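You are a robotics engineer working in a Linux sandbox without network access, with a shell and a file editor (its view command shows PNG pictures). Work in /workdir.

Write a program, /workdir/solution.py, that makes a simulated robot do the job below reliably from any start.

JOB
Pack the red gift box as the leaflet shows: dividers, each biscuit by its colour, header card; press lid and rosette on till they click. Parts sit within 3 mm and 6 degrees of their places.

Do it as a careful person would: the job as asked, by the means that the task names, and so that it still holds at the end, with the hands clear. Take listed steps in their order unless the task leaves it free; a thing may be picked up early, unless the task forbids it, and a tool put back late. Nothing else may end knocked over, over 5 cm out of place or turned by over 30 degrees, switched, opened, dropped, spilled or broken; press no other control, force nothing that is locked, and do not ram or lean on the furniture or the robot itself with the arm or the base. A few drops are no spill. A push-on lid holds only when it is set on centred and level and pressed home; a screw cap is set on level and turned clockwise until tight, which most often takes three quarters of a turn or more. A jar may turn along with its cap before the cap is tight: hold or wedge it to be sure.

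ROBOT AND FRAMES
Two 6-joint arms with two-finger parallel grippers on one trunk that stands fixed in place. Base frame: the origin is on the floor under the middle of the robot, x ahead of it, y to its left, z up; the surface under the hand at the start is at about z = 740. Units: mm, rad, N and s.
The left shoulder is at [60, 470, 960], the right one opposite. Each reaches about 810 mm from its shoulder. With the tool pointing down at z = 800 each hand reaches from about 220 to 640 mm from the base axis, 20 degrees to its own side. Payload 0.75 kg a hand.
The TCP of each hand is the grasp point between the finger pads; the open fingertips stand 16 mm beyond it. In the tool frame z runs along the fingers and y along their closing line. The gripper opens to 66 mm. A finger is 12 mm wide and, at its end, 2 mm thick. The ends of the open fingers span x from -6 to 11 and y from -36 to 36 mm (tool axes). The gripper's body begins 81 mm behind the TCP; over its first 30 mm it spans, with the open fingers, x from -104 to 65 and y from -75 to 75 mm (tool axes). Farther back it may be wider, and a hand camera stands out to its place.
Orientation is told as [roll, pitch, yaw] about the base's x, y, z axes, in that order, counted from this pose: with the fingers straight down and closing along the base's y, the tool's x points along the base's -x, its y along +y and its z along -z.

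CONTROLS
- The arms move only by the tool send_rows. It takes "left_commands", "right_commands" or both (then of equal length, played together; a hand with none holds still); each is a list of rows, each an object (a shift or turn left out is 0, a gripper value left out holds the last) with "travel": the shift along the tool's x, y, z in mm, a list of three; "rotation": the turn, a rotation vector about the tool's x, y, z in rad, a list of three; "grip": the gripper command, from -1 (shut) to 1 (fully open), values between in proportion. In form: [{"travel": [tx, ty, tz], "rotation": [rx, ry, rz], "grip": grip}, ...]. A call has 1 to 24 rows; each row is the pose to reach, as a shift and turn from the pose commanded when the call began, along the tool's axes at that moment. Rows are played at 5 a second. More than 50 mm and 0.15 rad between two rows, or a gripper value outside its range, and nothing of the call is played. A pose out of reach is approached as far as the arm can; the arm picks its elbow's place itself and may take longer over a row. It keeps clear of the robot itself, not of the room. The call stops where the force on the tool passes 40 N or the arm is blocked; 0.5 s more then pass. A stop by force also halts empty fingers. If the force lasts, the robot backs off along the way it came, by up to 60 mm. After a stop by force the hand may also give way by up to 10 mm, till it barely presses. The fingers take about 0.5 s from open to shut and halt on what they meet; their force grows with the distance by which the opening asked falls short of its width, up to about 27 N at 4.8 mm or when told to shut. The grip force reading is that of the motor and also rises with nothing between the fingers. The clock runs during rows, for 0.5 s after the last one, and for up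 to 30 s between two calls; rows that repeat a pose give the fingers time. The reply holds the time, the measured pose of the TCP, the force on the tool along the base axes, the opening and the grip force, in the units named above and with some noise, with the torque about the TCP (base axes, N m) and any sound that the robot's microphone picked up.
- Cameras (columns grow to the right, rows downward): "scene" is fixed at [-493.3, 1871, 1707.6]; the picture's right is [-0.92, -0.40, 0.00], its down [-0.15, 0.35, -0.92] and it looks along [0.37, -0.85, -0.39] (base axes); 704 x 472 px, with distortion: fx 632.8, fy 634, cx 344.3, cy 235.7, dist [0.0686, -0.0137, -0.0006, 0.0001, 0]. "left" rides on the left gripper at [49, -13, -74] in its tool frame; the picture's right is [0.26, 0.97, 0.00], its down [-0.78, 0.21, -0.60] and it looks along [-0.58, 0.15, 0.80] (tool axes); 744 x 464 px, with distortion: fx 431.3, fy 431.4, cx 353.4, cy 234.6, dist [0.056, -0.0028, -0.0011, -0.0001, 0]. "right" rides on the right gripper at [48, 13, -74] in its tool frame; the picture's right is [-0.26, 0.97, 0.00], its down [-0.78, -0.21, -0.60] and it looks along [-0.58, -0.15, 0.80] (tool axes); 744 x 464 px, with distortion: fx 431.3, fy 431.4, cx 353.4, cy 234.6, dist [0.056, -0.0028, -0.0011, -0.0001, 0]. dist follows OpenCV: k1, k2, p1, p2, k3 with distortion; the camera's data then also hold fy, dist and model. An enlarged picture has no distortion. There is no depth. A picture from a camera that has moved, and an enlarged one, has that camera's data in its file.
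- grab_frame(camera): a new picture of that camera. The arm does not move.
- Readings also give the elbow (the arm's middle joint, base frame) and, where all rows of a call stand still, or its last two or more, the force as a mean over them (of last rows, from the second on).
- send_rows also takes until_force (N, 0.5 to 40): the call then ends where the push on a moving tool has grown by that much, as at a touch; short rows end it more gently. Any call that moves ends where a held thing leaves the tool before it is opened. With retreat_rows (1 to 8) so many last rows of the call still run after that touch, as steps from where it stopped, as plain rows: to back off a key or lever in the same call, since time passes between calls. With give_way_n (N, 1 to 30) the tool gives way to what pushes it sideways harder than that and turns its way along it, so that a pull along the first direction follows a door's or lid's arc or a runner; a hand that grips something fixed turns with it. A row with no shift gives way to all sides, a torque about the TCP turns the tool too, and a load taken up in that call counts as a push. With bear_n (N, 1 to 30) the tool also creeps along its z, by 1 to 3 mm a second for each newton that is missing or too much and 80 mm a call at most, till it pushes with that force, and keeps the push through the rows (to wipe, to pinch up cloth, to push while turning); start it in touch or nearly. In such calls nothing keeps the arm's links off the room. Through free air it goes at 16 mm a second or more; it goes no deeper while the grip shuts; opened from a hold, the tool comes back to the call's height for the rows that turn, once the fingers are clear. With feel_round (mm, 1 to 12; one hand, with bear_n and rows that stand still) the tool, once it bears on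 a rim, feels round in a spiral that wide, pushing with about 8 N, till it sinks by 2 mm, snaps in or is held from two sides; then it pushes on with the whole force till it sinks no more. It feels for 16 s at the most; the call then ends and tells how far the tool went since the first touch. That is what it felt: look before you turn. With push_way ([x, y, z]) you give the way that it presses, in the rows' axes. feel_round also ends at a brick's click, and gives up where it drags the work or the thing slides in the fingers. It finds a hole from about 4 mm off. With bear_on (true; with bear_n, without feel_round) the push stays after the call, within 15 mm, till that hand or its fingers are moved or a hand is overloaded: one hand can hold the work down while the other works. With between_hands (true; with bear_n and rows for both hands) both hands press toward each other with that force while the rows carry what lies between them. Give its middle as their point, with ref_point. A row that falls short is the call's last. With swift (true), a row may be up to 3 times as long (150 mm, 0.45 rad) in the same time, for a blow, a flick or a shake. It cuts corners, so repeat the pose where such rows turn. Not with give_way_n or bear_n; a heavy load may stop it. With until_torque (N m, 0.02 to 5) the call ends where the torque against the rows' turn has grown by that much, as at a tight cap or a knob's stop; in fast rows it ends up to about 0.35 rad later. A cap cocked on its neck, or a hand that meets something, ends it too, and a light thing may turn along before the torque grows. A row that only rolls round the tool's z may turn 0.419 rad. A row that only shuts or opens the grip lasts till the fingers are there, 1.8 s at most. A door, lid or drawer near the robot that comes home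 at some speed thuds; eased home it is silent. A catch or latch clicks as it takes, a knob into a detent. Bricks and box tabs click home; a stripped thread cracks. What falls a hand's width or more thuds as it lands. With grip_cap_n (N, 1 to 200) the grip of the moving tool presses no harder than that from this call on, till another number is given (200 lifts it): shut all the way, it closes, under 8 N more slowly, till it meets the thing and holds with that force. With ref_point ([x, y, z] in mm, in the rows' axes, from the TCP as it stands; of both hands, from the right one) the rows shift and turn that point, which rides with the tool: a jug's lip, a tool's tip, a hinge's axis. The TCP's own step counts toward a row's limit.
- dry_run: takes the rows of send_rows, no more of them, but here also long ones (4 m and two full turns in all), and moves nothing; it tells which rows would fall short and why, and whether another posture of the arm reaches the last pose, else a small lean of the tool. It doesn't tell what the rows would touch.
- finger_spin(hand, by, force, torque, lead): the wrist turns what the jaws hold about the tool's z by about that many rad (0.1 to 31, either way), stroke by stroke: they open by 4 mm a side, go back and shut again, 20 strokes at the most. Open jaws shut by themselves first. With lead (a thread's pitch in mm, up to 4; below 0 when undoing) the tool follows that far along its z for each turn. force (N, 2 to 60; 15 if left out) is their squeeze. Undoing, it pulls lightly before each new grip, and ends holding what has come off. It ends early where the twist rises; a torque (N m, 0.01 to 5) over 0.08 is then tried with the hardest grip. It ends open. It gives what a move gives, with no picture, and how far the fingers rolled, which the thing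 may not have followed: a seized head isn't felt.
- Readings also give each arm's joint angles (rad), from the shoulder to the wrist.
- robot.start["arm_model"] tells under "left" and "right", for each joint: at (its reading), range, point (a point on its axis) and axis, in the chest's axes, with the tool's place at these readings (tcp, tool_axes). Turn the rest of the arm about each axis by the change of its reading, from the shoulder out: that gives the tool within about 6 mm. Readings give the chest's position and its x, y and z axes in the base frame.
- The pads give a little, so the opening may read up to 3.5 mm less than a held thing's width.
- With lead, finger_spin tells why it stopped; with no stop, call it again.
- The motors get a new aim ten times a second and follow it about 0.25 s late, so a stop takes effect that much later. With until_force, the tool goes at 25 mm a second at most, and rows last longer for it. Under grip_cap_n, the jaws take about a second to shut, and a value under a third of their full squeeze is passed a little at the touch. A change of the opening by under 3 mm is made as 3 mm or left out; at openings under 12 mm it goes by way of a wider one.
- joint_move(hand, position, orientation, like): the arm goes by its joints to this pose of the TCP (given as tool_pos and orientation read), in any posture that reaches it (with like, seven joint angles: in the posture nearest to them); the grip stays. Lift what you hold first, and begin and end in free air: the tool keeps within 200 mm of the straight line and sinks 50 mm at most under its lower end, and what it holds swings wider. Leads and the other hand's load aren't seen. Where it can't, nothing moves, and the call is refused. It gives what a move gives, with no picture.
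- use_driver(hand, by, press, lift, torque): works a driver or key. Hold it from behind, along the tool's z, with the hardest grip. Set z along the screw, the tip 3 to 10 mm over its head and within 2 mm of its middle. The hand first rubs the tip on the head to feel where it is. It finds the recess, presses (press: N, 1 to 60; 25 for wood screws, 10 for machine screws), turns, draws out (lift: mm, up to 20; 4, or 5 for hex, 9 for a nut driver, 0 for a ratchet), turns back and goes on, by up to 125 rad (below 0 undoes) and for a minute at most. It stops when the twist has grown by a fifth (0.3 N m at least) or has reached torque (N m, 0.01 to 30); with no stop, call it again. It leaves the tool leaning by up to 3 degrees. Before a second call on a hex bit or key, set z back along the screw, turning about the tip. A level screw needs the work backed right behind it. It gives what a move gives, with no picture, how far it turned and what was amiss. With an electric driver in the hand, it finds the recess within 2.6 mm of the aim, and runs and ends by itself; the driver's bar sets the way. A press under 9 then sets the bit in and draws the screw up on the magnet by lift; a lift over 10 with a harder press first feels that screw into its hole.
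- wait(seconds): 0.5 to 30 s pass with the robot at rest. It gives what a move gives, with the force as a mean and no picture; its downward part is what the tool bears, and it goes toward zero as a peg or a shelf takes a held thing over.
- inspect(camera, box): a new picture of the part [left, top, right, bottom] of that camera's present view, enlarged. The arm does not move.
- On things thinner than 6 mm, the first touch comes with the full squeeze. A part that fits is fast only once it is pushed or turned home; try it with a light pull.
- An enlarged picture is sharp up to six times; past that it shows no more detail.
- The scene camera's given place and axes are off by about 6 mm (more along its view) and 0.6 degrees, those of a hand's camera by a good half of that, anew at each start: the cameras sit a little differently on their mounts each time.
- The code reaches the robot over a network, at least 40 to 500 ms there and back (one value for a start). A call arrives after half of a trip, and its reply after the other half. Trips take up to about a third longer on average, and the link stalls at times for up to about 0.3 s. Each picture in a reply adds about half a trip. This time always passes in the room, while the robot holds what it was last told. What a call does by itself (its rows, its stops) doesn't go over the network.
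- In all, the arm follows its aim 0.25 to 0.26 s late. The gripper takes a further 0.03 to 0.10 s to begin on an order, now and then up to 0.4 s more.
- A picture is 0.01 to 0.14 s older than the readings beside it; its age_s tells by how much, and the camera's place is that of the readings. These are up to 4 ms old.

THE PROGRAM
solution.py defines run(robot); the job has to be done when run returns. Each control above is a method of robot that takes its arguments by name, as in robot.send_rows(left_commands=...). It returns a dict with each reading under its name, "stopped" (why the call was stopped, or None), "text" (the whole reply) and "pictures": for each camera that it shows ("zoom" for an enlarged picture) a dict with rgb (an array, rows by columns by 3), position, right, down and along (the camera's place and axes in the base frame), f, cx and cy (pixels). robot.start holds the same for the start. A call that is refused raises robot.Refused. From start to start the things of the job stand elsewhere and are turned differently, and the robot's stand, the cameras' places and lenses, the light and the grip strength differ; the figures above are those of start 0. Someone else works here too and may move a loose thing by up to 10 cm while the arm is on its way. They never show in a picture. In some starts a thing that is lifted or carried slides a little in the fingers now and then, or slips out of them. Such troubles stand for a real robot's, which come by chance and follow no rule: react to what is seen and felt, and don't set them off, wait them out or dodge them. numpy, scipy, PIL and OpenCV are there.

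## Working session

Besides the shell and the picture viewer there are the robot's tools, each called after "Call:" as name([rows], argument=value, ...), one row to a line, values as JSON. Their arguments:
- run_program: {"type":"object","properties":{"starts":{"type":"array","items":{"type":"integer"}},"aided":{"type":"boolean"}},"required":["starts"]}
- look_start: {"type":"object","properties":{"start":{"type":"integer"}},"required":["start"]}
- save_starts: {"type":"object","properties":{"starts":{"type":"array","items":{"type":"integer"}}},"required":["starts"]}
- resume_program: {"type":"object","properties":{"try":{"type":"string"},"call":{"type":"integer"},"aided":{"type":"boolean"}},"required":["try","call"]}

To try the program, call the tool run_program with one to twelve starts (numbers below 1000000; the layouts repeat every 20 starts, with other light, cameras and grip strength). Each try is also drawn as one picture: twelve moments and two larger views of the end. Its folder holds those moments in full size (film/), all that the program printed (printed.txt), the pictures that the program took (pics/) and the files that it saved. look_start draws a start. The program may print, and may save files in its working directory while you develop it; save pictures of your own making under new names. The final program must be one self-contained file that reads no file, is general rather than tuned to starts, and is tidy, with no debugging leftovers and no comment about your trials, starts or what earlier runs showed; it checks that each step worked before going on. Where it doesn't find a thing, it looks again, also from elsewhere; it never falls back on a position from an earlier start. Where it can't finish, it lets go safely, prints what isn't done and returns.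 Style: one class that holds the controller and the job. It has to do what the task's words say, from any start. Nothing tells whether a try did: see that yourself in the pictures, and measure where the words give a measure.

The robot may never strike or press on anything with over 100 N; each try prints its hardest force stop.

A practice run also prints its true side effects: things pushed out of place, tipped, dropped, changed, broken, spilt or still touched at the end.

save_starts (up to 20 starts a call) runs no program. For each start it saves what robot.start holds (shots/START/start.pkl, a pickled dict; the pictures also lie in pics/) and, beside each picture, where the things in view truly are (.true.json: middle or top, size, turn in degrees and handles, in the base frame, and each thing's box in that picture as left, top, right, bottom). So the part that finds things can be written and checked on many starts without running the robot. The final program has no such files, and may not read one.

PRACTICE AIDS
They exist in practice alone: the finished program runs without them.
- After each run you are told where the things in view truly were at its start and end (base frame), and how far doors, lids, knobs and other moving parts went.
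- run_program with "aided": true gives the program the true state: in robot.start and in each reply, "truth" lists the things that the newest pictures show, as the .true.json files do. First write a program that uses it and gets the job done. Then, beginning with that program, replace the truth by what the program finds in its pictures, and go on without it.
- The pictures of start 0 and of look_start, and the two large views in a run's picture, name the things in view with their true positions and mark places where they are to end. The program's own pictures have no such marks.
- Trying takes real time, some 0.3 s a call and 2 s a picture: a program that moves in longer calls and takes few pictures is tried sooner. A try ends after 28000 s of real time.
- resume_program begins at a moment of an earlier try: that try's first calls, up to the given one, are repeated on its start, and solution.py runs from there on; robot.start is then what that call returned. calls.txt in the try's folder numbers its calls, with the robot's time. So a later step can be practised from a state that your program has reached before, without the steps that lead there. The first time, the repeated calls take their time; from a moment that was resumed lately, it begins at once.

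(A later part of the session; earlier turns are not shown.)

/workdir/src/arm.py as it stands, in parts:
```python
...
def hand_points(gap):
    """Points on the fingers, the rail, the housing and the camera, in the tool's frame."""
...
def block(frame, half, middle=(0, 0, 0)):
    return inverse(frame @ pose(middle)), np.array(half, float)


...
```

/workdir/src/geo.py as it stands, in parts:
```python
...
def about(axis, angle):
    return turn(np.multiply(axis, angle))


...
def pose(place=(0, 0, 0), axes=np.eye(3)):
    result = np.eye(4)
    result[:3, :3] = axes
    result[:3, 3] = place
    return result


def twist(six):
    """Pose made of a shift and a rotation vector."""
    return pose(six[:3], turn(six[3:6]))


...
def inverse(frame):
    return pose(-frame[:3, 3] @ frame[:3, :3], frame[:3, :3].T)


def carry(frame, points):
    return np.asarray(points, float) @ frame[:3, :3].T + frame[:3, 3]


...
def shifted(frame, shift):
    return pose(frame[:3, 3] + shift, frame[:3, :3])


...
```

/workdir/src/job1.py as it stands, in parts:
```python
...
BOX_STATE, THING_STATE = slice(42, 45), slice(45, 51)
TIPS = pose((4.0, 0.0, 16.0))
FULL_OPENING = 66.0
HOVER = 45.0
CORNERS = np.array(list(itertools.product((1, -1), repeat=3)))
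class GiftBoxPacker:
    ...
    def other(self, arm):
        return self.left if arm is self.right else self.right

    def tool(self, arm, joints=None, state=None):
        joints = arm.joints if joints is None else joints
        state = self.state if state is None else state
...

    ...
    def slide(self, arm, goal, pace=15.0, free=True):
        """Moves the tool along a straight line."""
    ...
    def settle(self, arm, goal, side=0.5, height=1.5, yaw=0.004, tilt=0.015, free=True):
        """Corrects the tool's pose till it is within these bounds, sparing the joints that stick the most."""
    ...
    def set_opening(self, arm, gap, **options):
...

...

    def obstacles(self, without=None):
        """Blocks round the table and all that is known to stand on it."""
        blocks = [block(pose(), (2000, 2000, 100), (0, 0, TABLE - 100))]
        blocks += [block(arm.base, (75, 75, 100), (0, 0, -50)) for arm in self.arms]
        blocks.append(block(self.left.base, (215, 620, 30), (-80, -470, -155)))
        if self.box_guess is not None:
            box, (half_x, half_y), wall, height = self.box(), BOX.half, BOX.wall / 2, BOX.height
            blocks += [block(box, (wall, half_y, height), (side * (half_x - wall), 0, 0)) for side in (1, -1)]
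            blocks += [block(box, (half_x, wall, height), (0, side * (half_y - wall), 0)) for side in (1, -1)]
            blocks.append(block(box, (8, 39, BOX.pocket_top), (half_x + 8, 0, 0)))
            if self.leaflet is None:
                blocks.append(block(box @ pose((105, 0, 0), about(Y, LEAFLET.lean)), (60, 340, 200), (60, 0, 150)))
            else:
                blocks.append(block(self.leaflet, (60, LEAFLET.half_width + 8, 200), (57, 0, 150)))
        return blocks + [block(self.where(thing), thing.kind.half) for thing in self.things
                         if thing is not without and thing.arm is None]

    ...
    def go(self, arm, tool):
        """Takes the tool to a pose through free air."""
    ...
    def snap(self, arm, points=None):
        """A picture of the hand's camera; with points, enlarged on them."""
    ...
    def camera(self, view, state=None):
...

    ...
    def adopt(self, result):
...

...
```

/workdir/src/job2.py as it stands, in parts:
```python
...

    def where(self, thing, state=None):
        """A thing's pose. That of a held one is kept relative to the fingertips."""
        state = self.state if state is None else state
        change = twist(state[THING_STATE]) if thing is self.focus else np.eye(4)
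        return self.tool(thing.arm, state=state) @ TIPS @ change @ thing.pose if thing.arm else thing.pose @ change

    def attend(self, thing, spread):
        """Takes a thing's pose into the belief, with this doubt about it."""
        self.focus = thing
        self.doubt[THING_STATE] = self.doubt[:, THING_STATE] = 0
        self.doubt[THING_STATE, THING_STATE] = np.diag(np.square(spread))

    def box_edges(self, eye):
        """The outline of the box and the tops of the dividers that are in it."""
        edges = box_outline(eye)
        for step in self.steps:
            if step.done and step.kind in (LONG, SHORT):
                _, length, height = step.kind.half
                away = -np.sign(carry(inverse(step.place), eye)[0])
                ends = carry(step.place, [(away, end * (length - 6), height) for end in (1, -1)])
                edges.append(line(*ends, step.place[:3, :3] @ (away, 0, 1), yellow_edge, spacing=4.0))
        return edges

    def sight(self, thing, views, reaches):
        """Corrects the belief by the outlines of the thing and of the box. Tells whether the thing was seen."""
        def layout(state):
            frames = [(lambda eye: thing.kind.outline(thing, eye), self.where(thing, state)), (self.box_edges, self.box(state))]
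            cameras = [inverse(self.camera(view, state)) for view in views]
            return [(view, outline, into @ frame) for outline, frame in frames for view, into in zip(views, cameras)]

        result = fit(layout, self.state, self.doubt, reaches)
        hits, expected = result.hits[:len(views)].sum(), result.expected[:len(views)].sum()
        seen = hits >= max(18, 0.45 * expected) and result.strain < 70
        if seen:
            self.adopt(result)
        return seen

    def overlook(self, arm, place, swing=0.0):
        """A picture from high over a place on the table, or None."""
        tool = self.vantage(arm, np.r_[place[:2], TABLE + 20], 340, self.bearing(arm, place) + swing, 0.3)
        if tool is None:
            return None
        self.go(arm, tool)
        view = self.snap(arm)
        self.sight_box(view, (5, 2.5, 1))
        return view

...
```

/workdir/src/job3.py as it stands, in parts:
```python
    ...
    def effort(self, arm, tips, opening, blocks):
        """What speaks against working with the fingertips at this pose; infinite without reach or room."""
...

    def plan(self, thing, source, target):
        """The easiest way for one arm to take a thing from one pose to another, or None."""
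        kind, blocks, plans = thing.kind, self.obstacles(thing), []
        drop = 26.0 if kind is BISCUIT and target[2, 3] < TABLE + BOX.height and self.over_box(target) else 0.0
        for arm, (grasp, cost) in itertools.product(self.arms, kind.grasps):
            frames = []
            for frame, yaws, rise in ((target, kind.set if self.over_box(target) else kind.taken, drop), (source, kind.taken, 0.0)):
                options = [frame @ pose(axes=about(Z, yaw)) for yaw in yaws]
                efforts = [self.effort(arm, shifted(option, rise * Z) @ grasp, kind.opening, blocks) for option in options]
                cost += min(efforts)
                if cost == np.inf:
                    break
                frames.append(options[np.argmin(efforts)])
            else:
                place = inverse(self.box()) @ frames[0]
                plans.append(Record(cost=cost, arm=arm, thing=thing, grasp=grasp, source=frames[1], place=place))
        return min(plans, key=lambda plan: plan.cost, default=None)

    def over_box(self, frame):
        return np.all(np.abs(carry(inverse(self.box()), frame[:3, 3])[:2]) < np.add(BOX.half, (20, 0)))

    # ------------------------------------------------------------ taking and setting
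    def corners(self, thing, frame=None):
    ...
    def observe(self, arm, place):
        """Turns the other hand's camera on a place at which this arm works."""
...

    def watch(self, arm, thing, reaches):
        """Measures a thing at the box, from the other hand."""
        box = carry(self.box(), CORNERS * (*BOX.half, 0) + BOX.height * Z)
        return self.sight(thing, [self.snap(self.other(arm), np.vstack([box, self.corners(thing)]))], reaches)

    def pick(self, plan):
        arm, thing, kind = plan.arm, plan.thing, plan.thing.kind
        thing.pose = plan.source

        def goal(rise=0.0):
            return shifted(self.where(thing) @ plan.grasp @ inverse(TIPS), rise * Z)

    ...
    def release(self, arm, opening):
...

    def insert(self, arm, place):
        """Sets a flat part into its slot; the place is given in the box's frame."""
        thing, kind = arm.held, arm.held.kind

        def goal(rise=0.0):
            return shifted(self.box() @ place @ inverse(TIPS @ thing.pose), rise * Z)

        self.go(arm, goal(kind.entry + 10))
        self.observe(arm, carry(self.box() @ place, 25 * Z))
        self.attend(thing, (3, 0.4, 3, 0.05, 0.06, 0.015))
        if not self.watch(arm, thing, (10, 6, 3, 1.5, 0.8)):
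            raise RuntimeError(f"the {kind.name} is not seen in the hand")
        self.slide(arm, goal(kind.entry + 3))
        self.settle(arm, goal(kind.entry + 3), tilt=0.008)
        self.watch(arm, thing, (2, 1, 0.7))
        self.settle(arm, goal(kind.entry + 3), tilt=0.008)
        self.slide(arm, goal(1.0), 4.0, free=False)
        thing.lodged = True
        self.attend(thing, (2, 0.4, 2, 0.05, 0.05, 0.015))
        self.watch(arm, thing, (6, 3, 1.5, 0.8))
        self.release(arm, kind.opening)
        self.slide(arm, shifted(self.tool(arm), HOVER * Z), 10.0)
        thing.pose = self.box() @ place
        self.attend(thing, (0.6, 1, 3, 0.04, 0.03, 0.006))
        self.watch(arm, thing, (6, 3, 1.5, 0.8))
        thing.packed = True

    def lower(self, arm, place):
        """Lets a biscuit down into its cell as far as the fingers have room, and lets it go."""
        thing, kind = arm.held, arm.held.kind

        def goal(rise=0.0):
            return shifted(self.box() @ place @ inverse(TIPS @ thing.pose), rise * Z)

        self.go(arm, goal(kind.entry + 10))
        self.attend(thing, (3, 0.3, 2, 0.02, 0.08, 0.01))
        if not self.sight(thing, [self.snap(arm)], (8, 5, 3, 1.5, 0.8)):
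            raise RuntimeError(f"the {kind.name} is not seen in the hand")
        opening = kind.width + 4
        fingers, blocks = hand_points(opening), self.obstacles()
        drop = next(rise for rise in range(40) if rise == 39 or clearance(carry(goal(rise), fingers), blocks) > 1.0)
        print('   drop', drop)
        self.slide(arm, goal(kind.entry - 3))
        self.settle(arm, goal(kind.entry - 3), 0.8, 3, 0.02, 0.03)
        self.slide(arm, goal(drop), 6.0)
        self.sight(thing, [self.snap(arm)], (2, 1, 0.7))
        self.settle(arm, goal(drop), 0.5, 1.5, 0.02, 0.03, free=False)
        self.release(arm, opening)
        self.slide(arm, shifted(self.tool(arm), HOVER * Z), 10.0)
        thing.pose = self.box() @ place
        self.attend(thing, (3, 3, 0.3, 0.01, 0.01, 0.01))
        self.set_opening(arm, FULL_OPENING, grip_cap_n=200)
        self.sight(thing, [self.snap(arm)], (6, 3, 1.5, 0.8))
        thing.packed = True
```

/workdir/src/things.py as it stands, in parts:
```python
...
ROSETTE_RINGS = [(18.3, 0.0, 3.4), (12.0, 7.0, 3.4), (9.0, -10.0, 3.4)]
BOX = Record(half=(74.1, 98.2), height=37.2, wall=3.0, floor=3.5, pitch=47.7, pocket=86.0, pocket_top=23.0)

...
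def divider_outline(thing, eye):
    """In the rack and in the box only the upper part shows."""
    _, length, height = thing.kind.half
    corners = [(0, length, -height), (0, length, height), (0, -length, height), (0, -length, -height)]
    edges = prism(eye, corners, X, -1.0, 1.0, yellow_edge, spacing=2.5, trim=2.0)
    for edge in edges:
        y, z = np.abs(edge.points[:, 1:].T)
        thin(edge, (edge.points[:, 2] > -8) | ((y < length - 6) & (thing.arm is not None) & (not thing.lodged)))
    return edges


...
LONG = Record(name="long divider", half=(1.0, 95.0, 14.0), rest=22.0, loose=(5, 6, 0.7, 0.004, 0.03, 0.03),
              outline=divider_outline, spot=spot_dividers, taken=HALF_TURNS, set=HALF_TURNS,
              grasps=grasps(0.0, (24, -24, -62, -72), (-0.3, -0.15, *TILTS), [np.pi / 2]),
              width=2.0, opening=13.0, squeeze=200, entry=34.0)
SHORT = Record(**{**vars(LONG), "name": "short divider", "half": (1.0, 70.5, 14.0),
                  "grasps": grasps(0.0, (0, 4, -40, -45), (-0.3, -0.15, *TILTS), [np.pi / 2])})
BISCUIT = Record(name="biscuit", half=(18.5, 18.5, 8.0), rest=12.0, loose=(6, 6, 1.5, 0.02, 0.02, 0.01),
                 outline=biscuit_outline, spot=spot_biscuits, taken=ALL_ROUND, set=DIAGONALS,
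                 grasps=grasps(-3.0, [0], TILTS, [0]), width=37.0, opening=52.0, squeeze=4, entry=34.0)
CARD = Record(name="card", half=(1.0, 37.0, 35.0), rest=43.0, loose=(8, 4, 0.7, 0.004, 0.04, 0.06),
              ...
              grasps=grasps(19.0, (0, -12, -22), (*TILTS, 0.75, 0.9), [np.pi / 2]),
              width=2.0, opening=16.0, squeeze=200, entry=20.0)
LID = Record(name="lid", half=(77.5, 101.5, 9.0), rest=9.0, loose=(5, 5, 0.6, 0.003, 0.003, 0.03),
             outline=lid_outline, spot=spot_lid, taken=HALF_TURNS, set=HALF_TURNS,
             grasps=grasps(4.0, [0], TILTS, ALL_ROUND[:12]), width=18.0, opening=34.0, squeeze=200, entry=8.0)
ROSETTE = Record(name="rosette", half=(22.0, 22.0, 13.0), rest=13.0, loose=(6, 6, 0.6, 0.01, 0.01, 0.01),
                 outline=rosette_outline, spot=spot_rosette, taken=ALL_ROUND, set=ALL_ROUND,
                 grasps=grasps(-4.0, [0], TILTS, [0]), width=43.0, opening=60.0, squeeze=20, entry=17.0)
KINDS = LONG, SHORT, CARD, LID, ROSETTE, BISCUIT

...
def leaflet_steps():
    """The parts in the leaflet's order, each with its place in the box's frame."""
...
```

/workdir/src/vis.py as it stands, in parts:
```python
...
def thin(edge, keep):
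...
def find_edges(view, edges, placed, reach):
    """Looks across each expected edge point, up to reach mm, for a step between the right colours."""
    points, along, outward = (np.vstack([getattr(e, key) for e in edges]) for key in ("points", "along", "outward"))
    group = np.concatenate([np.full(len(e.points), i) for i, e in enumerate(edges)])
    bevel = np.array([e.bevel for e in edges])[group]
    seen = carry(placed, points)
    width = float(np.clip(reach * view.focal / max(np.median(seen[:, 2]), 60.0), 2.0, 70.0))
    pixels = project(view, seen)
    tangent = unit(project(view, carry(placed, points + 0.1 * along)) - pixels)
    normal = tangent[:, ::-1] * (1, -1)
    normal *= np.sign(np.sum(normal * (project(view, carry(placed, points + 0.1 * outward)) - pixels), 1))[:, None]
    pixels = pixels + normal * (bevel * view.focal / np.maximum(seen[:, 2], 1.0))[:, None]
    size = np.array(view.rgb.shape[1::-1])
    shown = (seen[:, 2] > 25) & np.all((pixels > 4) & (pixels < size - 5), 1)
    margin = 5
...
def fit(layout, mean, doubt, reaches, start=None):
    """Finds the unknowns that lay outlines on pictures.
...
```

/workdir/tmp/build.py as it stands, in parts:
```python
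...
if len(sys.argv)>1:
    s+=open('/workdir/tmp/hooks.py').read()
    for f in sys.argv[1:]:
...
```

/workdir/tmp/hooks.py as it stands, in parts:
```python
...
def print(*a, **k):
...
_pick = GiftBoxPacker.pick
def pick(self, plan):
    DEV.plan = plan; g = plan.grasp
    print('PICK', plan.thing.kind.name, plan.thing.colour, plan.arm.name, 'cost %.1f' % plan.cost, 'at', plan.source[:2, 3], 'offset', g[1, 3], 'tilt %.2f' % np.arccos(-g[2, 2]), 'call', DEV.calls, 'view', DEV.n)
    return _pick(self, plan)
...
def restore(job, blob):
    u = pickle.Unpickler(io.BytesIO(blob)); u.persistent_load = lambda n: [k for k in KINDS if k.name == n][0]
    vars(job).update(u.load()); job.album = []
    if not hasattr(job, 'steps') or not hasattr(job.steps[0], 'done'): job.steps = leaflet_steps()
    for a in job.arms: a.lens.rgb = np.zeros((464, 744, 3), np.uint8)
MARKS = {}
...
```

```bash
cd /workdir; grep -v '^   fit' runs/014_start3/dev.txt | sed -n '/step0/,$p' | cut -c1-250
```

```text
== mark step0 call 81 t 148 view 5 cpu 3
PICK long divider None right cost 0.8 at [ 396.5  -347.75] offset 24.0 tilt 0.00 call 81 view 5
   sight True long divider in box [-45.5 -241.3 22.1 | 0.0 0.1 0.2] 
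   slide True [-2.5 0.0 -1.9 | -0.2 0.6 -0.1] [-5. -2. -3.] gap 13.2 call 86
   settle 1 True [0.5 -0.3 -0.1 | -0.0 -0.2 0.1]
   slide True [-2.3 -1.3 0.2 | -0.0 0.3 -0.0] [ 0. -1. -2.] gap 13.2 call 88
   settle 1 True [-0.5 -0.4 0.3 | 0.2 -0.3 0.2]
   slide True [0.1 -0.1 1.6 | 0.1 0.1 0.1] [-0. -0. -0.] gap 1.1 call 91
   sight True long divider in box [-23.6 -4.3 64.0 | -0.2 7.8 -0.1] in hand [3.2 0.2 0.8 | -7.9 0.3 0.2]
   slide True [1.0 0.6 0.5 | 0.5 -0.0 0.2] [ 7.  8. -1.] gap 1.1 call 96
   settle 1 True [0.5 0.1 0.5 | 0.0 -0.1 0.2]
   sight False long divider in box [-23.2 0.1 55.0 | 0.0 -0.1 0.2] in hand [3.2 0.2 0.8 | -7.9 0.3 0.2]
   settle 0 True [0.5 0.1 0.5 | 0.0 -0.1 0.2]
   slide True [4.0 0.7 15.0 | 0.6 -0.8 -0.1] [-4. -6. 11.] gap 1.4 call 99
   sight False long divider in box [-19.7 0.9 33.2 | 0.6 -0.8 -0.1] in hand [3.2 0.2 0.8 | -7.9 0.3 0.2]
   slide True [0.6 -0.7 -0.3 | -0.1 -0.1 -0.2] [-1. -2. -2.] gap 13.2 call 102
   sight False long divider in box [-23.9 0.0 17.5 | 0.0 0.0 -0.0] 
== mark step1 call 103 t 191 view 10 cpu 5
PICK short divider None right cost 0.9 at [ 302.75 -348.5 ] offset 0.0 tilt 0.00 call 103 view 10
   sight True short divider in box [-140.7 -243.4 22.0 | 0.0 -0.3 0.6] 
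   slide True [-2.0 2.3 -0.9 | -0.0 0.2 0.3] [ 8.  4. -4.] gap 13.2 call 108
   settle 1 True [-0.2 0.6 -0.9 | 0.0 -0.1 -0.1]
   slide True [-1.9 -0.6 -1.5 | -0.3 0.3 -0.3] [-3. -2. -3.] gap 13.2 call 110
   settle 2 True [0.4 -0.2 -0.6 | -0.0 -0.2 -0.1]
   slide True [0.5 -0.3 0.7 | 0.0 -0.1 0.1] [-4. -3. -1.] gap 1.1 call 114
   sight True short divider in box [-1.4 48.2 64.8 | -0.2 0.4 -90.9] in hand [2.8 -0.1 -1.6 | -0.0 0.5 0.7]
   slide True [-0.1 -0.1 4.4 | 0.1 -0.2 0.2] [4. 6. 1.] gap 1.1 call 118
   settle 7 False [-0.8 -1.4 -2.4 | -0.2 0.2 0.1]
   sight True short divider in box [-0.1 46.4 51.4 | 0.1 0.4 -89.9] in hand [2.6 -0.1 -1.5 | -0.5 0.5 0.6]
   settle 5 True [0.4 0.3 -0.5 | 0.2 -0.1 0.1]
   slide True [0.8 -0.2 1.9 | -0.1 0.0 -0.1] [ 5.  4. -0.] gap 1.1 call 132
   sight True short divider in box [2.5 47.7 19.9 | -0.2 -1.1 -90.5] in hand [1.4 -0.1 -1.0 | 0.2 -0.1 1.0]
   slide True [-1.3 -1.1 -3.8 | -0.1 -0.0 0.0] [14. 15. -1.] gap 13.2 call 135
   sight True short divider in box [-2.7 50.9 20.5 | 0.2 -1.6 -89.5] 
== mark step2 call 136 t 245 view 15 cpu 7
PICK short divider None right cost 0.8 at [ 334.25 -348.5 ] offset 0.0 tilt 0.00 call 136 view 15
   sight True short divider in box [-111.1 -240.7 22.0 | 0.0 -0.3 0.2] 
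   slide True [-0.1 -1.3 -0.6 | 0.1 0.2 -0.1] [ 0.  2. -3.] gap 13.5 call 141
   settle 2 True [0.3 0.4 -0.6 | 0.1 -0.2 -0.2]
   slide True [-0.0 -0.7 -0.8 | -0.2 0.3 -0.0] [ 1. -1. -5.] gap 13.5 call 144
   settle 1 True [0.1 0.1 0.5 | -0.1 0.1 -0.1]
   slide True [0.9 0.4 -0.6 | -0.0 -0.2 -0.0] [-4. -0. -3.] gap 1.1 call 147
   sight True short divider in box [-4.5 0.3 62.6 | 0.5 0.8 -90.4] in hand [4.0 0.0 -0.1 | -0.7 0.1 0.3]
   slide True [2.1 -1.2 2.1 | 0.0 -0.1 0.0] [-10. -11.  -1.] gap 1.1 call 151
   settle 4 True [-0.3 -0.5 -1.0 | -0.1 0.1 -0.1]
   sight True short divider in box [-0.5 -0.4 53.7 | -0.1 0.0 -90.1] in hand [4.1 0.0 -0.1 | -0.8 0.2 0.3]
   settle 0 True [-0.4 -0.4 -0.8 | -0.0 0.1 -0.1]
   slide True [1.7 1.0 12.3 | 0.3 -0.3 -0.1] [ 4.  4. 15.] gap 1.1 call 157
   sight True short divider in box [1.5 1.0 30.8 | -0.5 -0.9 -90.2] in hand [4.3 0.0 -0.2 | 0.4 0.2 0.4]
   slide True [-1.3 -0.1 -2.9 | -0.1 0.3 -0.2] [-1. -1. -1.] gap 13.2 call 160
   sight False short divider in box [0.0 0.0 17.5 | -0.0 -0.0 -90.0] 
== mark step3 call 161 t 289 view 20 cpu 9
box [ 443.89 -105.61] leaflet [154.46 -24.39] 0
long (417 -102 0) long (466 -99 0) short(444 -106 -90) short(441 -54 -90) short(268 -350 0) card(285 -103 0) lid(514 -396 -1) roset(285 -484 0) brown(460 151 0) brown(473 84 0) pink(440 280 0) pink(398 142 0) green(452 214 0) pink(342 62 0) green(329
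PICK short divider None right cost 0.9 at [ 268.25 -350.  ] offset 0.0 tilt 0.00 call 183 view 30
   sight True short divider in box [-174.2 -251.1 21.9 | -0.0 -3.0 0.0] 
   slide True [0.8 -0.7 -1.3 | -0.1 0.2 0.1] [2. 2. 1.] gap 13.2 call 188
   settle 0 True [0.8 -0.7 -1.3 | -0.1 0.2 0.1]
   slide True [-0.1 -0.6 -1.4 | -0.2 0.4 0.1] [ 3.  2. -4.] gap 13.2 call 189
   settle 3 True [-0.3 0.5 -0.4 | -0.2 0.1 -0.1]
   slide True [0.1 0.2 -0.3 | -0.0 -0.2 0.0] [4. 1. 0.] gap 1.1 call 194
   sight True short divider in box [6.7 -47.9 62.8 | -2.0 -2.6 -89.9] in hand [-5.2 -0.1 -0.3 | 3.2 -0.4 -0.2]
   slide True [1.0 -2.3 -4.8 | -0.3 0.4 -0.2] [ 0.  2. -4.] gap 1.1 call 198
   settle 6 True [-0.4 -0.0 -0.9 | -0.1 0.1 0.0]
   sight True short divider in box [-0.2 -48.6 53.2 | 0.2 0.3 -89.8] in hand [-5.4 -0.2 -0.1 | 2.8 -0.4 -0.3]
   settle 3 True [0.2 -0.2 0.1 | -0.0 -0.1 -0.1]
   slide True [2.4 3.1 25.8 | 0.9 -1.0 -0.1] [-11. -10.  27.] gap 1.4 call 209
   sight True short divider in box [2.8 -44.5 45.1 | 1.4 1.8 -90.2] in hand [-5.5 -0.2 -0.7 | 1.7 0.8 -0.2]
   slide True [0.3 0.0 -0.2 | 0.0 -0.1 0.0] [10.  7.  1.] gap 13.2 call 212
   sight False short divider in box [0.0 -47.7 17.5 | -0.0 -0.0 -90.0] 
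== mark step4 call 213 t 391 view 35 cpu 18
  dev_run:1398
  body:1409
 ValueError('min() iterable argument is empty')
calls 213 views 35 cpu 18
```

```bash
cd /workdir; python tmp/mg.py 2 744 014_start3 6-9 12 14
```

```text
(no output)
```

View /workdir/tmp/a.jpg

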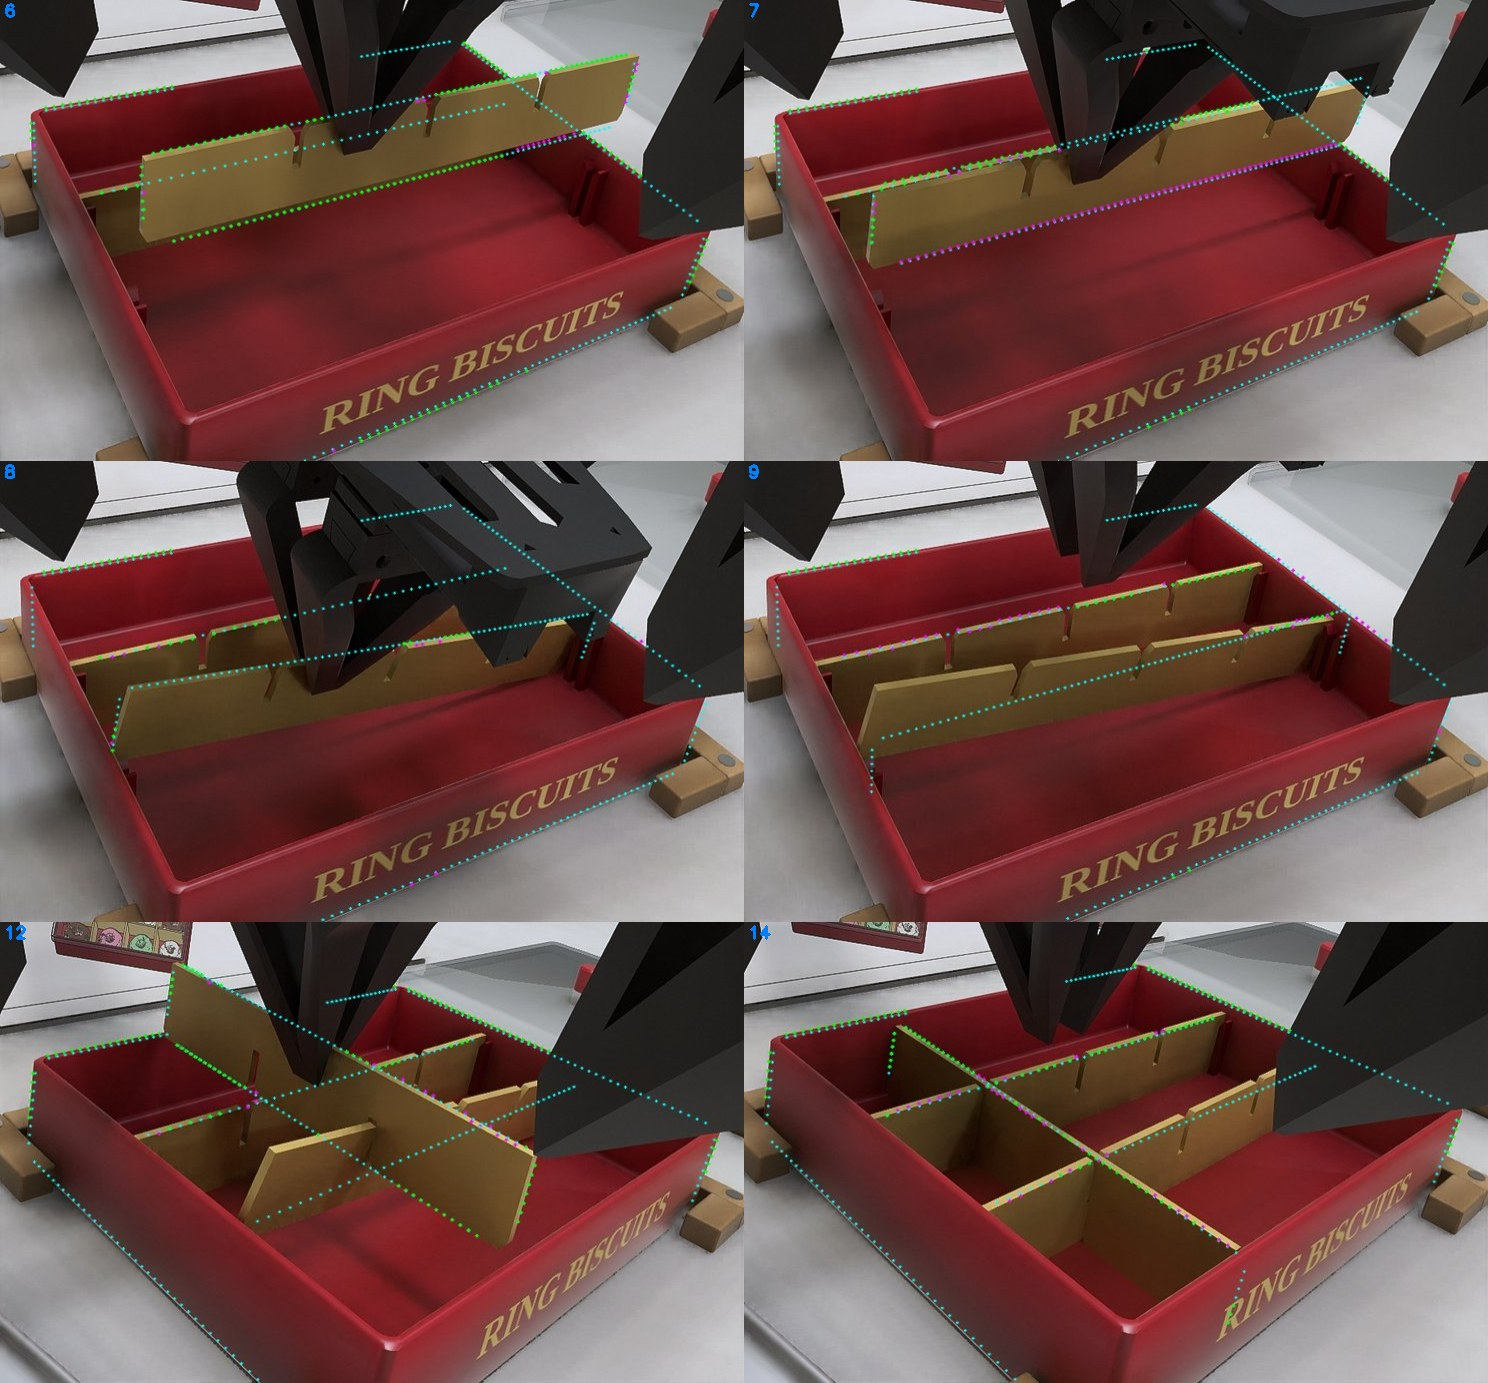

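```bash
cd /workdir; python - <<'E'
def sub(f,a,b,n=1):
    s=open(f).read(); assert s.count(a)>=1,(f,a); open(f,'w').write(s.replace(a,b) if n==0 else s.replace(a,b,n))
s=open('src/arm.py').read()
s+='''

def crossed(eye, points, blocks, reach):
    """Whether the lines of sight to the points pass through a block, up to reach mm behind the points."""
    hit = np.zeros(len(points), bool)
    for into, half in blocks:
        start = carry(into, eye)
        way = carry(into, points) - start + 1e-6
        near, far = np.sort([(-half - start) / way, (half - start) / way], 0)
        hit |= np.maximum(near.max(1), 0) < np.minimum(far.min(1), 1 + reach / np.linalg.norm(way, axis=1))
    return hit
'''
open('src/arm.py','w').write(s)
sub('src/job1.py','''            box, (half_x, half_y), wall, height = self.box(), BOX.half, BOX.wall / 2, BOX.height
            blocks += [block(box, (wall, half_y, height), (side * (half_x - wall), 0, 0)) for side in (1, -1)]
            blocks += [block(box, (half_x, wall, height), (0, side * (half_y - wall), 0)) for side in (1, -1)]
            blocks.append(block(box, (8, 39, BOX.pocket_top), (half_x + 8, 0, 0)))
            if self.leaflet is None:
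                blocks.append(block(box @ pose''','''            blocks += self.walls()
            if self.leaflet is None:
                blocks.append(block(self.box() @ pose''')
sub('src/job1.py','''    def obstacles(self''','''    def walls(self):
        """Blocks round the box's walls and its pocket for the card."""
        box, (half_x, half_y), wall, height = self.box(), BOX.half, BOX.wall / 2, BOX.height
        return [*(block(box, (wall, half_y, height), (side * (half_x - wall), 0, 0)) for side in (1, -1)),
                *(block(box, (half_x, wall, height), (0, side * (half_y - wall), 0)) for side in (1, -1)),
                block(box, (8, 39, BOX.pocket_top), (half_x + 8, 0, 0))]

    def obstacles(self''')
s=open('src/job2.py').read()
a=s.index('    def where'); b=s.index('    def overlook')
s=s[:a]+'''    def where(self, thing, state=None):
        """A thing's pose. That of a held one is kept relative to the fingertips, that of a packed one to the box."""
        state = self.state if state is None else state
        change = twist(state[THING_STATE]) if thing is self.focus else np.eye(4)
        if thing.arm:
            return self.tool(thing.arm, state=state) @ TIPS @ change @ thing.pose
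        return (self.box(state) if thing.packed else np.eye(4)) @ thing.pose @ change

    def attend(self, thing, spread):
        """Takes a thing's pose into the belief, with this doubt about it."""
        self.focus = thing
        self.doubt[THING_STATE] = self.doubt[:, THING_STATE] = 0
        self.doubt[THING_STATE, THING_STATE] = np.diag(np.square(spread))

    def outline(self, thing):
        """A thing's outline, without what walls and dividers hide and without yellow before yellow."""
        frame, walls = self.where(thing), self.walls()
        dividers = [block(self.where(other), np.add(other.kind.half, 2.0)) for other in self.things
                    if other is not thing and other.kind in DIVIDERS]

        def visible(eye):
            edges = thing.kind.outline(thing, eye)
            rays = carry(frame, eye), carry(frame, np.vstack([edge.points for edge in edges]))
            hidden = crossed(*rays, walls, -3.0) | crossed(*rays, dividers, 200.0 if thing.kind in DIVIDERS else -3.0)
            for edge, part in zip(edges, np.split(hidden, np.cumsum([len(edge.points) for edge in edges]))):
                thin(edge, ~part)
            return edges
        return visible

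    def sight(self, thing, views, reaches):
        """Corrects the belief by the outlines of a thing, the box and its dividers. Tells whether the thing was seen."""
        shown = [thing] + [other for other in self.things if other is not thing and other.packed and other.kind in DIVIDERS]
        outlines = [self.outline(other) for other in shown] + [box_outline]

        def layout(state):
            frames = [self.where(other, state) for other in shown] + [self.box(state)]
            cameras = [inverse(self.camera(view, state)) for view in views]
            return [(view, outline, into @ frame) for outline, frame in zip(outlines, frames) for view, into in zip(views, cameras)]

        result = fit(layout, self.state, self.doubt, reaches)
        hits, expected = result.hits[:len(views)].sum(), result.expected[:len(views)].sum()
        seen = hits >= max(15, 0.5 * expected) and result.strain < 70
        if seen:
            self.adopt(result)
        return seen

'''+s[b:]
open('src/job2.py','w').write(s)
sub('src/things.py','KINDS = LONG,','DIVIDERS = LONG, SHORT\nKINDS = LONG,')
sub('src/things.py','''        thin(edge, (edge.points[:, 2] > -8) | ((y < length - 6) & (thing.arm is not None) & (not thing.lodged)))''',
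'''        free = thing.arm is not None and not thing.lodged
        thin(edge, free | (edge.points[:, 2] > (-8 if thing.arm is None and not thing.packed else height - 1)))''')
sub('src/things.py','''        y, z = np.abs(edge.points[:, 1:].T)
''','')
sub('src/things.py','opening=13.0,','opening=13.0, parting=13.0,')
sub('src/things.py','opening=52.0,','opening=52.0, parting=42.0,')
sub('src/things.py','opening=16.0,','opening=16.0, parting=16.0,')
sub('src/things.py','opening=34.0,','opening=34.0, parting=34.0,')
sub('src/things.py','opening=60.0,','opening=60.0, parting=56.0,')
sub('src/vis.py','''    width = float(np.clip(reach * view.focal / max(np.median(seen[:, 2]), 60.0), 2.0, 70.0))''','''    width = float(np.clip(reach * view.focal / max(placed[2, 3], 80.0), 2.0, 70.0))''')
s=open('src/job3.py').read()
a=s.index('    def plan(self'); b=s.index('    def over_box')
s=s[:a]+'''    def plan(self, thing, source, target):
        """The easiest way for one arm to take a thing from one pose to another, or None."""
        kind, blocks, plans = thing.kind, self.obstacles(thing), []
        packing = self.over_box(target)
        ends = ((target, kind.set if packing else kind.taken, kind.parting, 26.0 * (packing and kind is BISCUIT)),
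                (source, kind.taken, kind.opening, 0.0))
        for arm, (grasp, cost) in itertools.product(self.arms, kind.grasps):
            frames = []
            for frame, yaws, opening, rise in ends:
                options = [frame @ pose(axes=about(Z, yaw)) for yaw in yaws]
                efforts = [self.effort(arm, shifted(option, rise * Z) @ grasp, opening, blocks) for option in options]
                cost += min(efforts)
                if cost == np.inf:
                    break
                frames.append(options[np.argmin(efforts)])
            else:
                place = inverse(self.box()) @ frames[0]
                plans.append(Record(cost=cost, arm=arm, thing=thing, grasp=grasp, source=frames[1], place=place))
        return min(plans, key=lambda plan: plan.cost, default=None)

'''+s[b:]
a=s.index('    def watch(self'); b=s.index('    def pick')
s=s[:a]+'''    def watch(self, arm, thing, reaches):
        """Measures a thing at the box, from both hands."""
        box = carry(self.box(), CORNERS * (*BOX.half, 0) + BOX.height * Z)
        return self.sight(thing, [self.snap(self.other(arm), np.vstack([box, self.corners(thing)])), self.snap(arm)], reaches)

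    def miss(self, thing, place):
        """How far the thing's corners lie from where they belong: sideways, and upward."""
        error = self.corners(thing) - self.corners(thing, self.box() @ place)
        return np.linalg.norm(error[:, :2], axis=1).max(), error[:, 2].max()

'''+s[b:]
a=s.index('    def insert(self'); b=s.index('    def lower')
s=s[:a]+'''    def insert(self, arm, place):
        """Sets a flat part into its slot; the place is given in the box's frame."""
        thing, kind = arm.held, arm.held.kind

        def goal(rise=0.0):
            return shifted(self.box() @ place @ inverse(TIPS @ thing.pose), rise * Z)

        self.go(arm, goal(kind.entry + 10))
        self.observe(arm, carry(self.box() @ place, 25 * Z))
        for _ in range(4):
            self.attend(thing, (3, 0.4, 3, 0.015, 0.06, 0.01))
            if not self.watch(arm, thing, (10, 6, 3, 1.5, 0.8)):
                raise RuntimeError(f"the {kind.name} is not seen in the hand")
            self.slide(arm, goal(kind.entry + 3))
            self.settle(arm, goal(kind.entry + 3), 1.0, 2.5, 0.008)
            self.watch(arm, thing, (2, 1, 0.7))
            self.settle(arm, goal(kind.entry + 3), 0.6, 2.5, 0.006)
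            self.slide(arm, goal(0.0), 4.0, free=False)
            thing.lodged = True
            self.attend(thing, (1, 0.4, 2, 0.03, 0.04, 0.01))
            seen = self.watch(arm, thing, (6, 3, 1.5, 0.8))
            aside, high = self.miss(thing, place)
            print('   miss %.1f %.1f' % (aside, high))
            if seen and aside < 3.0 and high < 6.0:
                break
            self.slide(arm, goal(kind.entry + 10), 8.0, free=False)
            thing.lodged = False
        else:
            raise RuntimeError(f"the {kind.name} does not go in")
        self.release(arm, kind.parting)
        self.slide(arm, shifted(self.tool(arm), HOVER * Z), 10.0)
        thing.pose, thing.packed = place, True
        self.attend(thing, (0.6, 0.3, 3, 0.03, 0.03, 0.006))
        self.set_opening(arm, FULL_OPENING)
        self.watch(arm, thing, (6, 3, 1.5, 0.8))
        thing.pose, self.focus = place, None

'''+s[b:]
s=s.replace('''        opening = kind.width + 4
        fingers, blocks = hand_points(opening), self.obstacles()''','''        fingers, blocks = hand_points(kind.parting), self.obstacles()''').replace('''        self.release(arm, opening)
        self.slide(arm, shifted(self.tool(arm), HOVER * Z), 10.0)
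        thing.pose = self.box() @ place
''','''        self.release(arm, kind.parting)
        self.slide(arm, shifted(self.tool(arm), HOVER * Z), 10.0)
        thing.pose, thing.packed = place, True
''').replace('''        self.sight(thing, [self.snap(arm)], (6, 3, 1.5, 0.8))
        thing.packed = True
''','''        self.sight(thing, [self.snap(arm)], (6, 3, 1.5, 0.8))
''')
open('src/job3.py','w').write(s)
sub('src/things.py','floor=3.5','floor=4.0')
sub('tmp/hooks.py',"    if not hasattr(job, 'steps') or not hasattr(job.steps[0], 'done'): job.steps = leaflet_steps()\n","    old = getattr(job, 'steps', []); job.steps = leaflet_steps()\n    for a, b in zip(old, job.steps): b.done = getattr(a, 'done', False)\n")
E
python tmp/build.py tmp/exp5.py
```

```text
1454 lines
```

Call:
resume_program(try="011_start3", call=59)

```text
start 3: the program ran to its end; ended at 439 s after 206 calls; force stops 0; side effects: gift brown is still touched; picture: runs/015_start3/film.png
truly, at the start (base frame, mm): long divider middle [364.0, -350.0, 762.0], turned -90.0 degrees; long divider middle [396.0, -350.0, 762.0], turned -90.0 degrees; short divider middle [268.0, -350.0, 762.0], turned -90.0 degrees; short divider middle [300.0, -350.0, 762.0], turned -90.0 degrees; short divider middle [332.0, -350.0, 762.0], turned -90.0 degrees; iced biscuit middle [381.0, 205.0, 752.0], turned -128.0 degrees; iced biscuit middle [339.0, 63.0, 752.0], turned -33.0 degrees; iced biscuit middle [326.0, 128.0, 752.0], turned -16.0 degrees; iced biscuit middle [303.0, 262.0, 752.0], turned 45.0 degrees; iced biscuit middle [394.0, 142.0, 752.0], turned 37.0 degrees; iced biscuit middle [369.0, 270.0, 752.0], turned 174.0 degrees; iced biscuit middle [316.0, 193.0, 752.0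], turned -35.0 degrees; iced biscuit middle [457.0, 152.0, 752.0], turned -82.0 degrees; iced biscuit middle [448.0, 216.0, 752.0], turned 138.0 degrees; iced biscuit middle [403.0, 72.0, 752.0], turned -102.0 degrees; iced biscuit middle [469.0, 84.0, 752.0], turned -110.0 degrees
truly, at the end (base frame, mm): long divider middle [467.0, -104.0, 758.0], turned -90.0 degrees; long divider middle [419.0, -104.0, 758.0], turned -90.0 degrees; short divider middle [442.0, -152.0, 758.0], turned 180.0 degrees; short divider middle [443.0, -56.0, 758.0], turned -180.0 degrees; short divider middle [443.0, -104.0, 758.0], turned -180.0 degrees; iced biscuit middle [398.0, -34.0, 799.0], turned -128.0 degrees; iced biscuit middle [339.0, 63.0, 752.0], turned -33.0 degrees; iced biscuit middle [326.0, 128.0, 752.0], turned -16.0 degrees; iced biscuit middle [303.0, 262.0, 752.0], turned 45.0 degrees; iced biscuit middle [394.0, 142.0, 752.0], turned 37.0 degrees; iced biscuit middle [369.0, 270.0, 752.0], turned 174.0 degrees; iced biscuit middle [316.0, 193.0, 752.0], turned -35.0 degrees; iced biscuit middle [457.0, 152.0, 752.0], turned -82.0 degrees; iced biscuit middle [448.0, 216.0, 752.0], turned 138.0 degrees; iced biscuit middle [403.0, 72.0, 752.0], turned -102.0 degrees; iced biscuit middle [469.0, 84.0, 752.0], turned -110.0 degrees
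EXC RuntimeError('the biscuit is not seen in the hand')
```

```bash
cd /workdir; grep -v 'settle\|slide' runs/015_start3/dev.txt | cut -c1-200
```

```text
PICK long divider None right cost 1.0 at [ 365.75 -347.75] offset 24.0 tilt 0.00 call 59 view 0
   fit sight<g [0] hits [29 24] of [35 31] strain 4.9
   sight True long divider in box [-76.2 -248.6 22.0 | -0.0 -3.7 -0.1] 
   fit sight<g [1, 2] hits [123  27  44  31] of [150  33 102  31] strain 4.8
   sight True long divider in box [25.1 4.2 66.1 | 0.1 0.6 -0.0] in hand [-3.2 0.2 -0.1 | -0.7 0.0 0.1]
   fit sight<g [3, 4] hits [136  27  41  19] of [149  32  88  20] strain 3.6
   sight True long divider in box [23.9 0.6 55.6 | 0.0 0.1 -0.1] in hand [-3.4 0.2 -0.1 | -0.7 0.1 0.1]
   fit sight<g [5, 6] hits [53 12 32  4] of [56 17 82  5] strain 3.8
   sight True long divider in box [23.5 0.4 19.4 | -0.2 0.2 -0.3] in hand [-3.4 0.2 0.4 | -1.0 0.4 0.3]
   miss 1.0 1.6
   fit sight<g [7, 8] hits [61 39 64 48] of [64 42 90 52] strain 8.2
   sight True long divider in box [24.2 -0.0 19.3 | -0.3 0.7 -0.1] 
== mark step0 call 92 t 160 view 9 cpu 4
PICK long divider None right cost 0.8 at [ 396.5  -347.75] offset 24.0 tilt 0.00 call 92 view 9
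   fit sight<g [9] hits [40  1 66] of [44 26 82] strain 7.8
   sight True long divider in box [-43.7 -255.1 21.9 | -0.0 -3.9 -0.1] 
   fit sight<g [10, 11] hits [78 27  0  1 61 38] of [ 93  33   6  30 114  38] strain 18.3
   sight True long divider in box [-23.4 9.9 64.1 | -0.1 0.5 -0.2] in hand [-9.5 0.1 -1.3 | -0.7 0.4 0.2]
   fit sight<g [12, 13] hits [76 27  0  0 72 30] of [ 88  33   5  29 110  30] strain 3.5
   sight True long divider in box [-24.3 -0.1 54.4 | -0.0 -0.1 0.0] in hand [-9.3 0.1 -1.1 | -0.8 0.4 0.2]
   fit sight<g [14, 15] hits [ 0 14 28  3 71  7] of [ 14  17  51  27 116  25] strain 68.5
   sight False long divider in box [-20.0 4.0 36.3 | 1.0 -1.0 -0.0] in hand [-9.3 0.1 -1.1 | -0.8 0.4 0.2]
   miss 5.9 19.9
   fit sight<g [16, 17] hits [75 30  0  0 78 32] of [ 94  32   4  30 120  35] strain 51.2
   sight True long divider in box [-26.3 0.9 58.7 | 8.9 0.7 -0.3] in hand [-8.5 0.4 0.8 | -1.5 -8.4 0.6]
   fit sight<g [18, 19] hits [73 30  0 26 73 23] of [ 90  32   6  28 118  29] strain 8.5
   sight True long divider in box [-23.4 -0.7 56.2 | -0.1 0.1 0.1] in hand [-8.4 0.4 0.7 | -1.5 -8.5 0.6]
   fit sight<g [20, 21] hits [15 15 20 24 84 16] of [ 16  16  43  26 105  16] strain 10.2
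   sight True long divider in box [-24.0 0.7 25.3 | -3.9 -0.1 -0.0] in hand [-8.3 0.3 -0.8 | -1.5 -4.6 0.6]
   miss 1.9 13.9
   fit sight<g [22, 23] hits [77 29  0 27 71 24] of [ 92  32   5  29 116  31] strain 4.6
   sight True long divider in box [-24.2 -0.9 61.5 | -0.2 -0.0 0.1] in hand [-8.1 0.4 -1.1 | -1.4 -4.3 0.5]
   fit sight<g [24, 25] hits [74 30  0 27 70 23] of [ 90  32   5  29 120  30] strain 2.0
   sight True long divider in box [-24.5 0.3 56.6 | 0.3 -0.1 -0.0] in hand [-8.1 0.4 -1.1 | -1.4 -4.4 0.5]
   fit sight<g [26, 27] hits [15 14  0 25 66 21] of [ 15  17   4  27 118  26] strain 6.3
   sight True long divider in box [-20.2 0.5 43.0 | 0.0 0.2 0.3] in hand [-8.1 0.1 0.4 | -2.4 -3.7 0.3]
   miss 4.3 25.1
   fit sight<g [28, 29] hits [74 29  0 26 71 24] of [ 92  31   5  28 117  32] strain 6.3
   sight True long divider in box [-22.8 0.5 63.1 | 0.1 -1.0 0.0] in hand [-8.0 0.4 -1.5 | -1.5 -3.7 0.3]
   fit sight<g [30, 31] hits [75 27  0 26 73 20] of [ 90  30   6  28 118  26] strain 4.2
   sight True long divider in box [-23.8 -0.8 56.1 | -0.3 0.2 0.1] in hand [-8.0 0.4 -1.4 | -1.4 -3.6 0.3]
   fit sight<g [32, 33] hits [57 14 17 22 65 18] of [ 63  16  35  24 100  18] strain 4.4
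   sight True long divider in box [-24.1 0.6 18.9 | -0.2 0.5 -0.0] in hand [-8.0 0.4 -0.9 | -1.7 -3.4 0.5]
   miss 0.7 1.3
   fit sight<g [34, 35] hits [68 40 34 44 80 49] of [ 74  42  54  48 109  55] strain 3.0
   sight True long divider in box [-23.9 0.0 18.6 | -0.3 -0.2 -0.0] 
== mark step1 call 152 t 241 view 36 cpu 11
PICK short divider None right cost 0.9 at [ 302.75 -348.5 ] offset 0.0 tilt 0.00 call 152 view 36
   fit sight<g [36] hits [36 12  0 24] of [47 12  0 34] strain 8.5
   sight True short divider in box [-142.8 -243.0 22.1 | 0.0 -0.1 0.4] 
   fit sight<g [37, 38] hits [57 19 23 49 12 15 51 32] of [74 23 25 50 38 51 80 33] strain 27.1
   sight True short divider in box [-2.0 46.1 63.3 | 0.9 -0.1 -89.8] in hand [1.2 0.1 -1.5 | -0.6 -0.5 -0.1]
   fit sight<g [39, 40] hits [46 21 19 42 23 12 52 26] of [67 24 27 45 44 47 78 26] strain 6.8
   sight True short divider in box [0.1 47.5 54.3 | 0.2 0.0 -90.2] in hand [1.3 0.1 -1.7 | -0.6 -0.5 0.0]
   fit sight<g [41, 42] hits [21  6  3 39 18  0 38 15] of [26  6 39 41 29  9 79 28] strain 5.7
   sight True short divider in box [-0.2 47.4 19.3 | 0.7 -0.6 -90.0] in hand [1.3 0.1 -1.7 | -0.7 -1.3 0.0]
   miss 0.6 2.3
   fit sight<g [43, 44] hits [20 26 15 43 21 22 45 17] of [26 26 39 47 56 44 91 35] strain 4.4
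   sight True short divider in box [-0.0 47.2 18.1 | 1.9 -0.2 -90.3] 
== mark step2 call 176 t 279 view 45 cpu 14
PICK short divider None right cost 0.8 at [ 334.25 -348.5 ] offset 0.0 tilt 0.00 call 176 view 45
   fit sight<g [45] hits [30 12  7  0 24] of [45 12  7  0 31] strain 6.0
   sight True short divider in box [-109.7 -252.1 22.0 | -0.0 -3.3 0.5] 
   fit sight<g [46, 47] hits [71 15 25 42 23 27 11 24 17 51] of [88 25 33 44 33 49 27 24 76 56] strain 17.2
   sight True short divider in box [6.0 0.1 65.6 | 1.3 0.3 -90.4] in hand [-7.6 -0.3 2.0 | -0.9 -0.6 0.1]
   fit sight<g [48, 49] hits [57 19 19 51 16 20  8 17 18 38] of [75 24 30 53 30 34 26 17 66 41] strain 7.4
   sight True short divider in box [-0.3 0.1 54.5 | 0.2 0.1 -90.0] in hand [-7.7 -0.3 2.0 | -0.9 -0.6 0.1]
   fit sight<g [50, 51] hits [23  7 11 46  7  8 26  5 41  5] of [25  7 43 48  9 11 26  8 56 20] strain 19.4
   sight True short divider in box [0.1 1.9 19.0 | 0.8 -0.9 -89.6] in hand [-7.8 -0.3 1.7 | -0.8 -1.8 -0.1]
   miss 2.4 2.3
   fit sight<g [52, 53] hits [28 28  9 51 22 15 26  2 54 39] of [28 28 43 53 43 34 26 21 73 45] strain 5.9
   sight True short divider in box [-0.0 0.6 19.0 | -0.8 -1.2 -89.9] 
== mark step3 call 203 t 321 view 54 cpu 17
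   fit sight_box<overlook [54] hits [49] of [54] strain 0.2
   fit sight_box<overlook [55] hits [0] of [0] strain 0.0
   fit sight_box<overlook [56] hits [0] of [0] strain 0.0
   fit sight_box<overlook [57] hits [0] of [0] strain 0.0
   fit sight_box<overlook [58] hits [0] of [0] strain 0.0
   fit sight_box<overlook [59] hits [58] of [59] strain 4.5
   fit sight_box<overlook [60] hits [87] of [98] strain 3.2
   fit sight_box<overlook [61] hits [0] of [9] strain 0.0
   fit sight_box<overlook [62] hits [0] of [0] strain 0.0
   fit sight_box<overlook [63] hits [67] of [80] strain 5.1
box [443.34 -99.28] leaflet [154.93 -31.23] -0
long (419 -99 0) long (467 -99 0) short(443 -99 -90) short(443 -52 -90) short(268 -346 0) card(283 -100 0) lid(509 -390 1) roset(285 -479 0) brown(458 158 0) pink(395 148 0) brown(472 90 0) pink(438 2
PICK short divider None right cost 0.8 at [ 268.25 -346.25] offset 0.0 tilt 0.00 call 225 view 64
   fit sight<g [64] hits [33  0  0  0  0 13] of [45  0  0  0  0 54] strain 7.5
   sight True short divider in box [-173.6 -251.5 21.9 | -0.0 -3.5 -0.0] 
   fit sight<g [65, 66] hits [88 14 33 18 39 24 29 23 21 21 18 25] of [98 25 35 18 41 24 29 24 21 21 95 33] strain 17.7
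   sight True short divider in box [7.7 -49.0 63.7 | 1.2 0.3 -90.1] in hand [-7.0 -0.0 0.1 | -0.6 -0.5 -0.0]
   fit sight<g [67, 68] hits [74 17 28 33 35 14 29 17 20 16 14 24] of [94 24 30 33 36 14 29 17 20 16 88 32] strain 5.1
   sight True short divider in box [-0.5 -47.3 56.8 | -0.4 0.2 -90.1] in hand [-7.0 -0.1 0.2 | -0.7 -0.5 -0.0]
   fit sight<g [69, 70] hits [24  7 17 34 18  6 29  8  0  0 23 17] of [24  8 25 34 18  8 29  9 20  0 70 23] strain 10.6
   sight True short divider in box [-0.4 -48.2 18.2 | 0.1 0.4 -90.1] in hand [-7.0 -0.2 0.8 | -1.0 -0.6 0.1]
   miss 0.7 0.4
   fit sight<g [71, 72] hits [28 28 23 33 29 13 29 18  0  1 20 34] of [28 28 27 33 30 12 29 18 20  2 84 51] strain 4.8
   sight True short divider in box [-0.0 -48.1 17.9 | 0.9 0.5 -90.1] 
== mark step4 call 253 t 414 view 73 cpu 27
PICK biscuit brown left cost 2.0 at [381.5 212.5] offset 0.0 tilt 0.15 call 253 view 73
   fit sight<g [73] hits [39  0  0  3  8  0 34] of [68  0  0  3  8  0 38] strain 2.1
   sight True biscuit in box [-63.0 310.4 13.2 | -0.1 0.3 -45.0] 
   fit sight<g [74] hits [21  2 10 18  7 15 21] of [54  6 10 20 18 15 21] strain 10.4
   sight False biscuit in box [-45.9 71.5 60.7 | -0.1 -0.3 -44.8] in hand [0.2 0.0 -0.2 | 0.0 0.0 0.0]
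  dev_run:1439
  body:1451
  lower:1328
 RuntimeError('the biscuit is not seen in the hand')
calls 265 views 75 cpu 28
```

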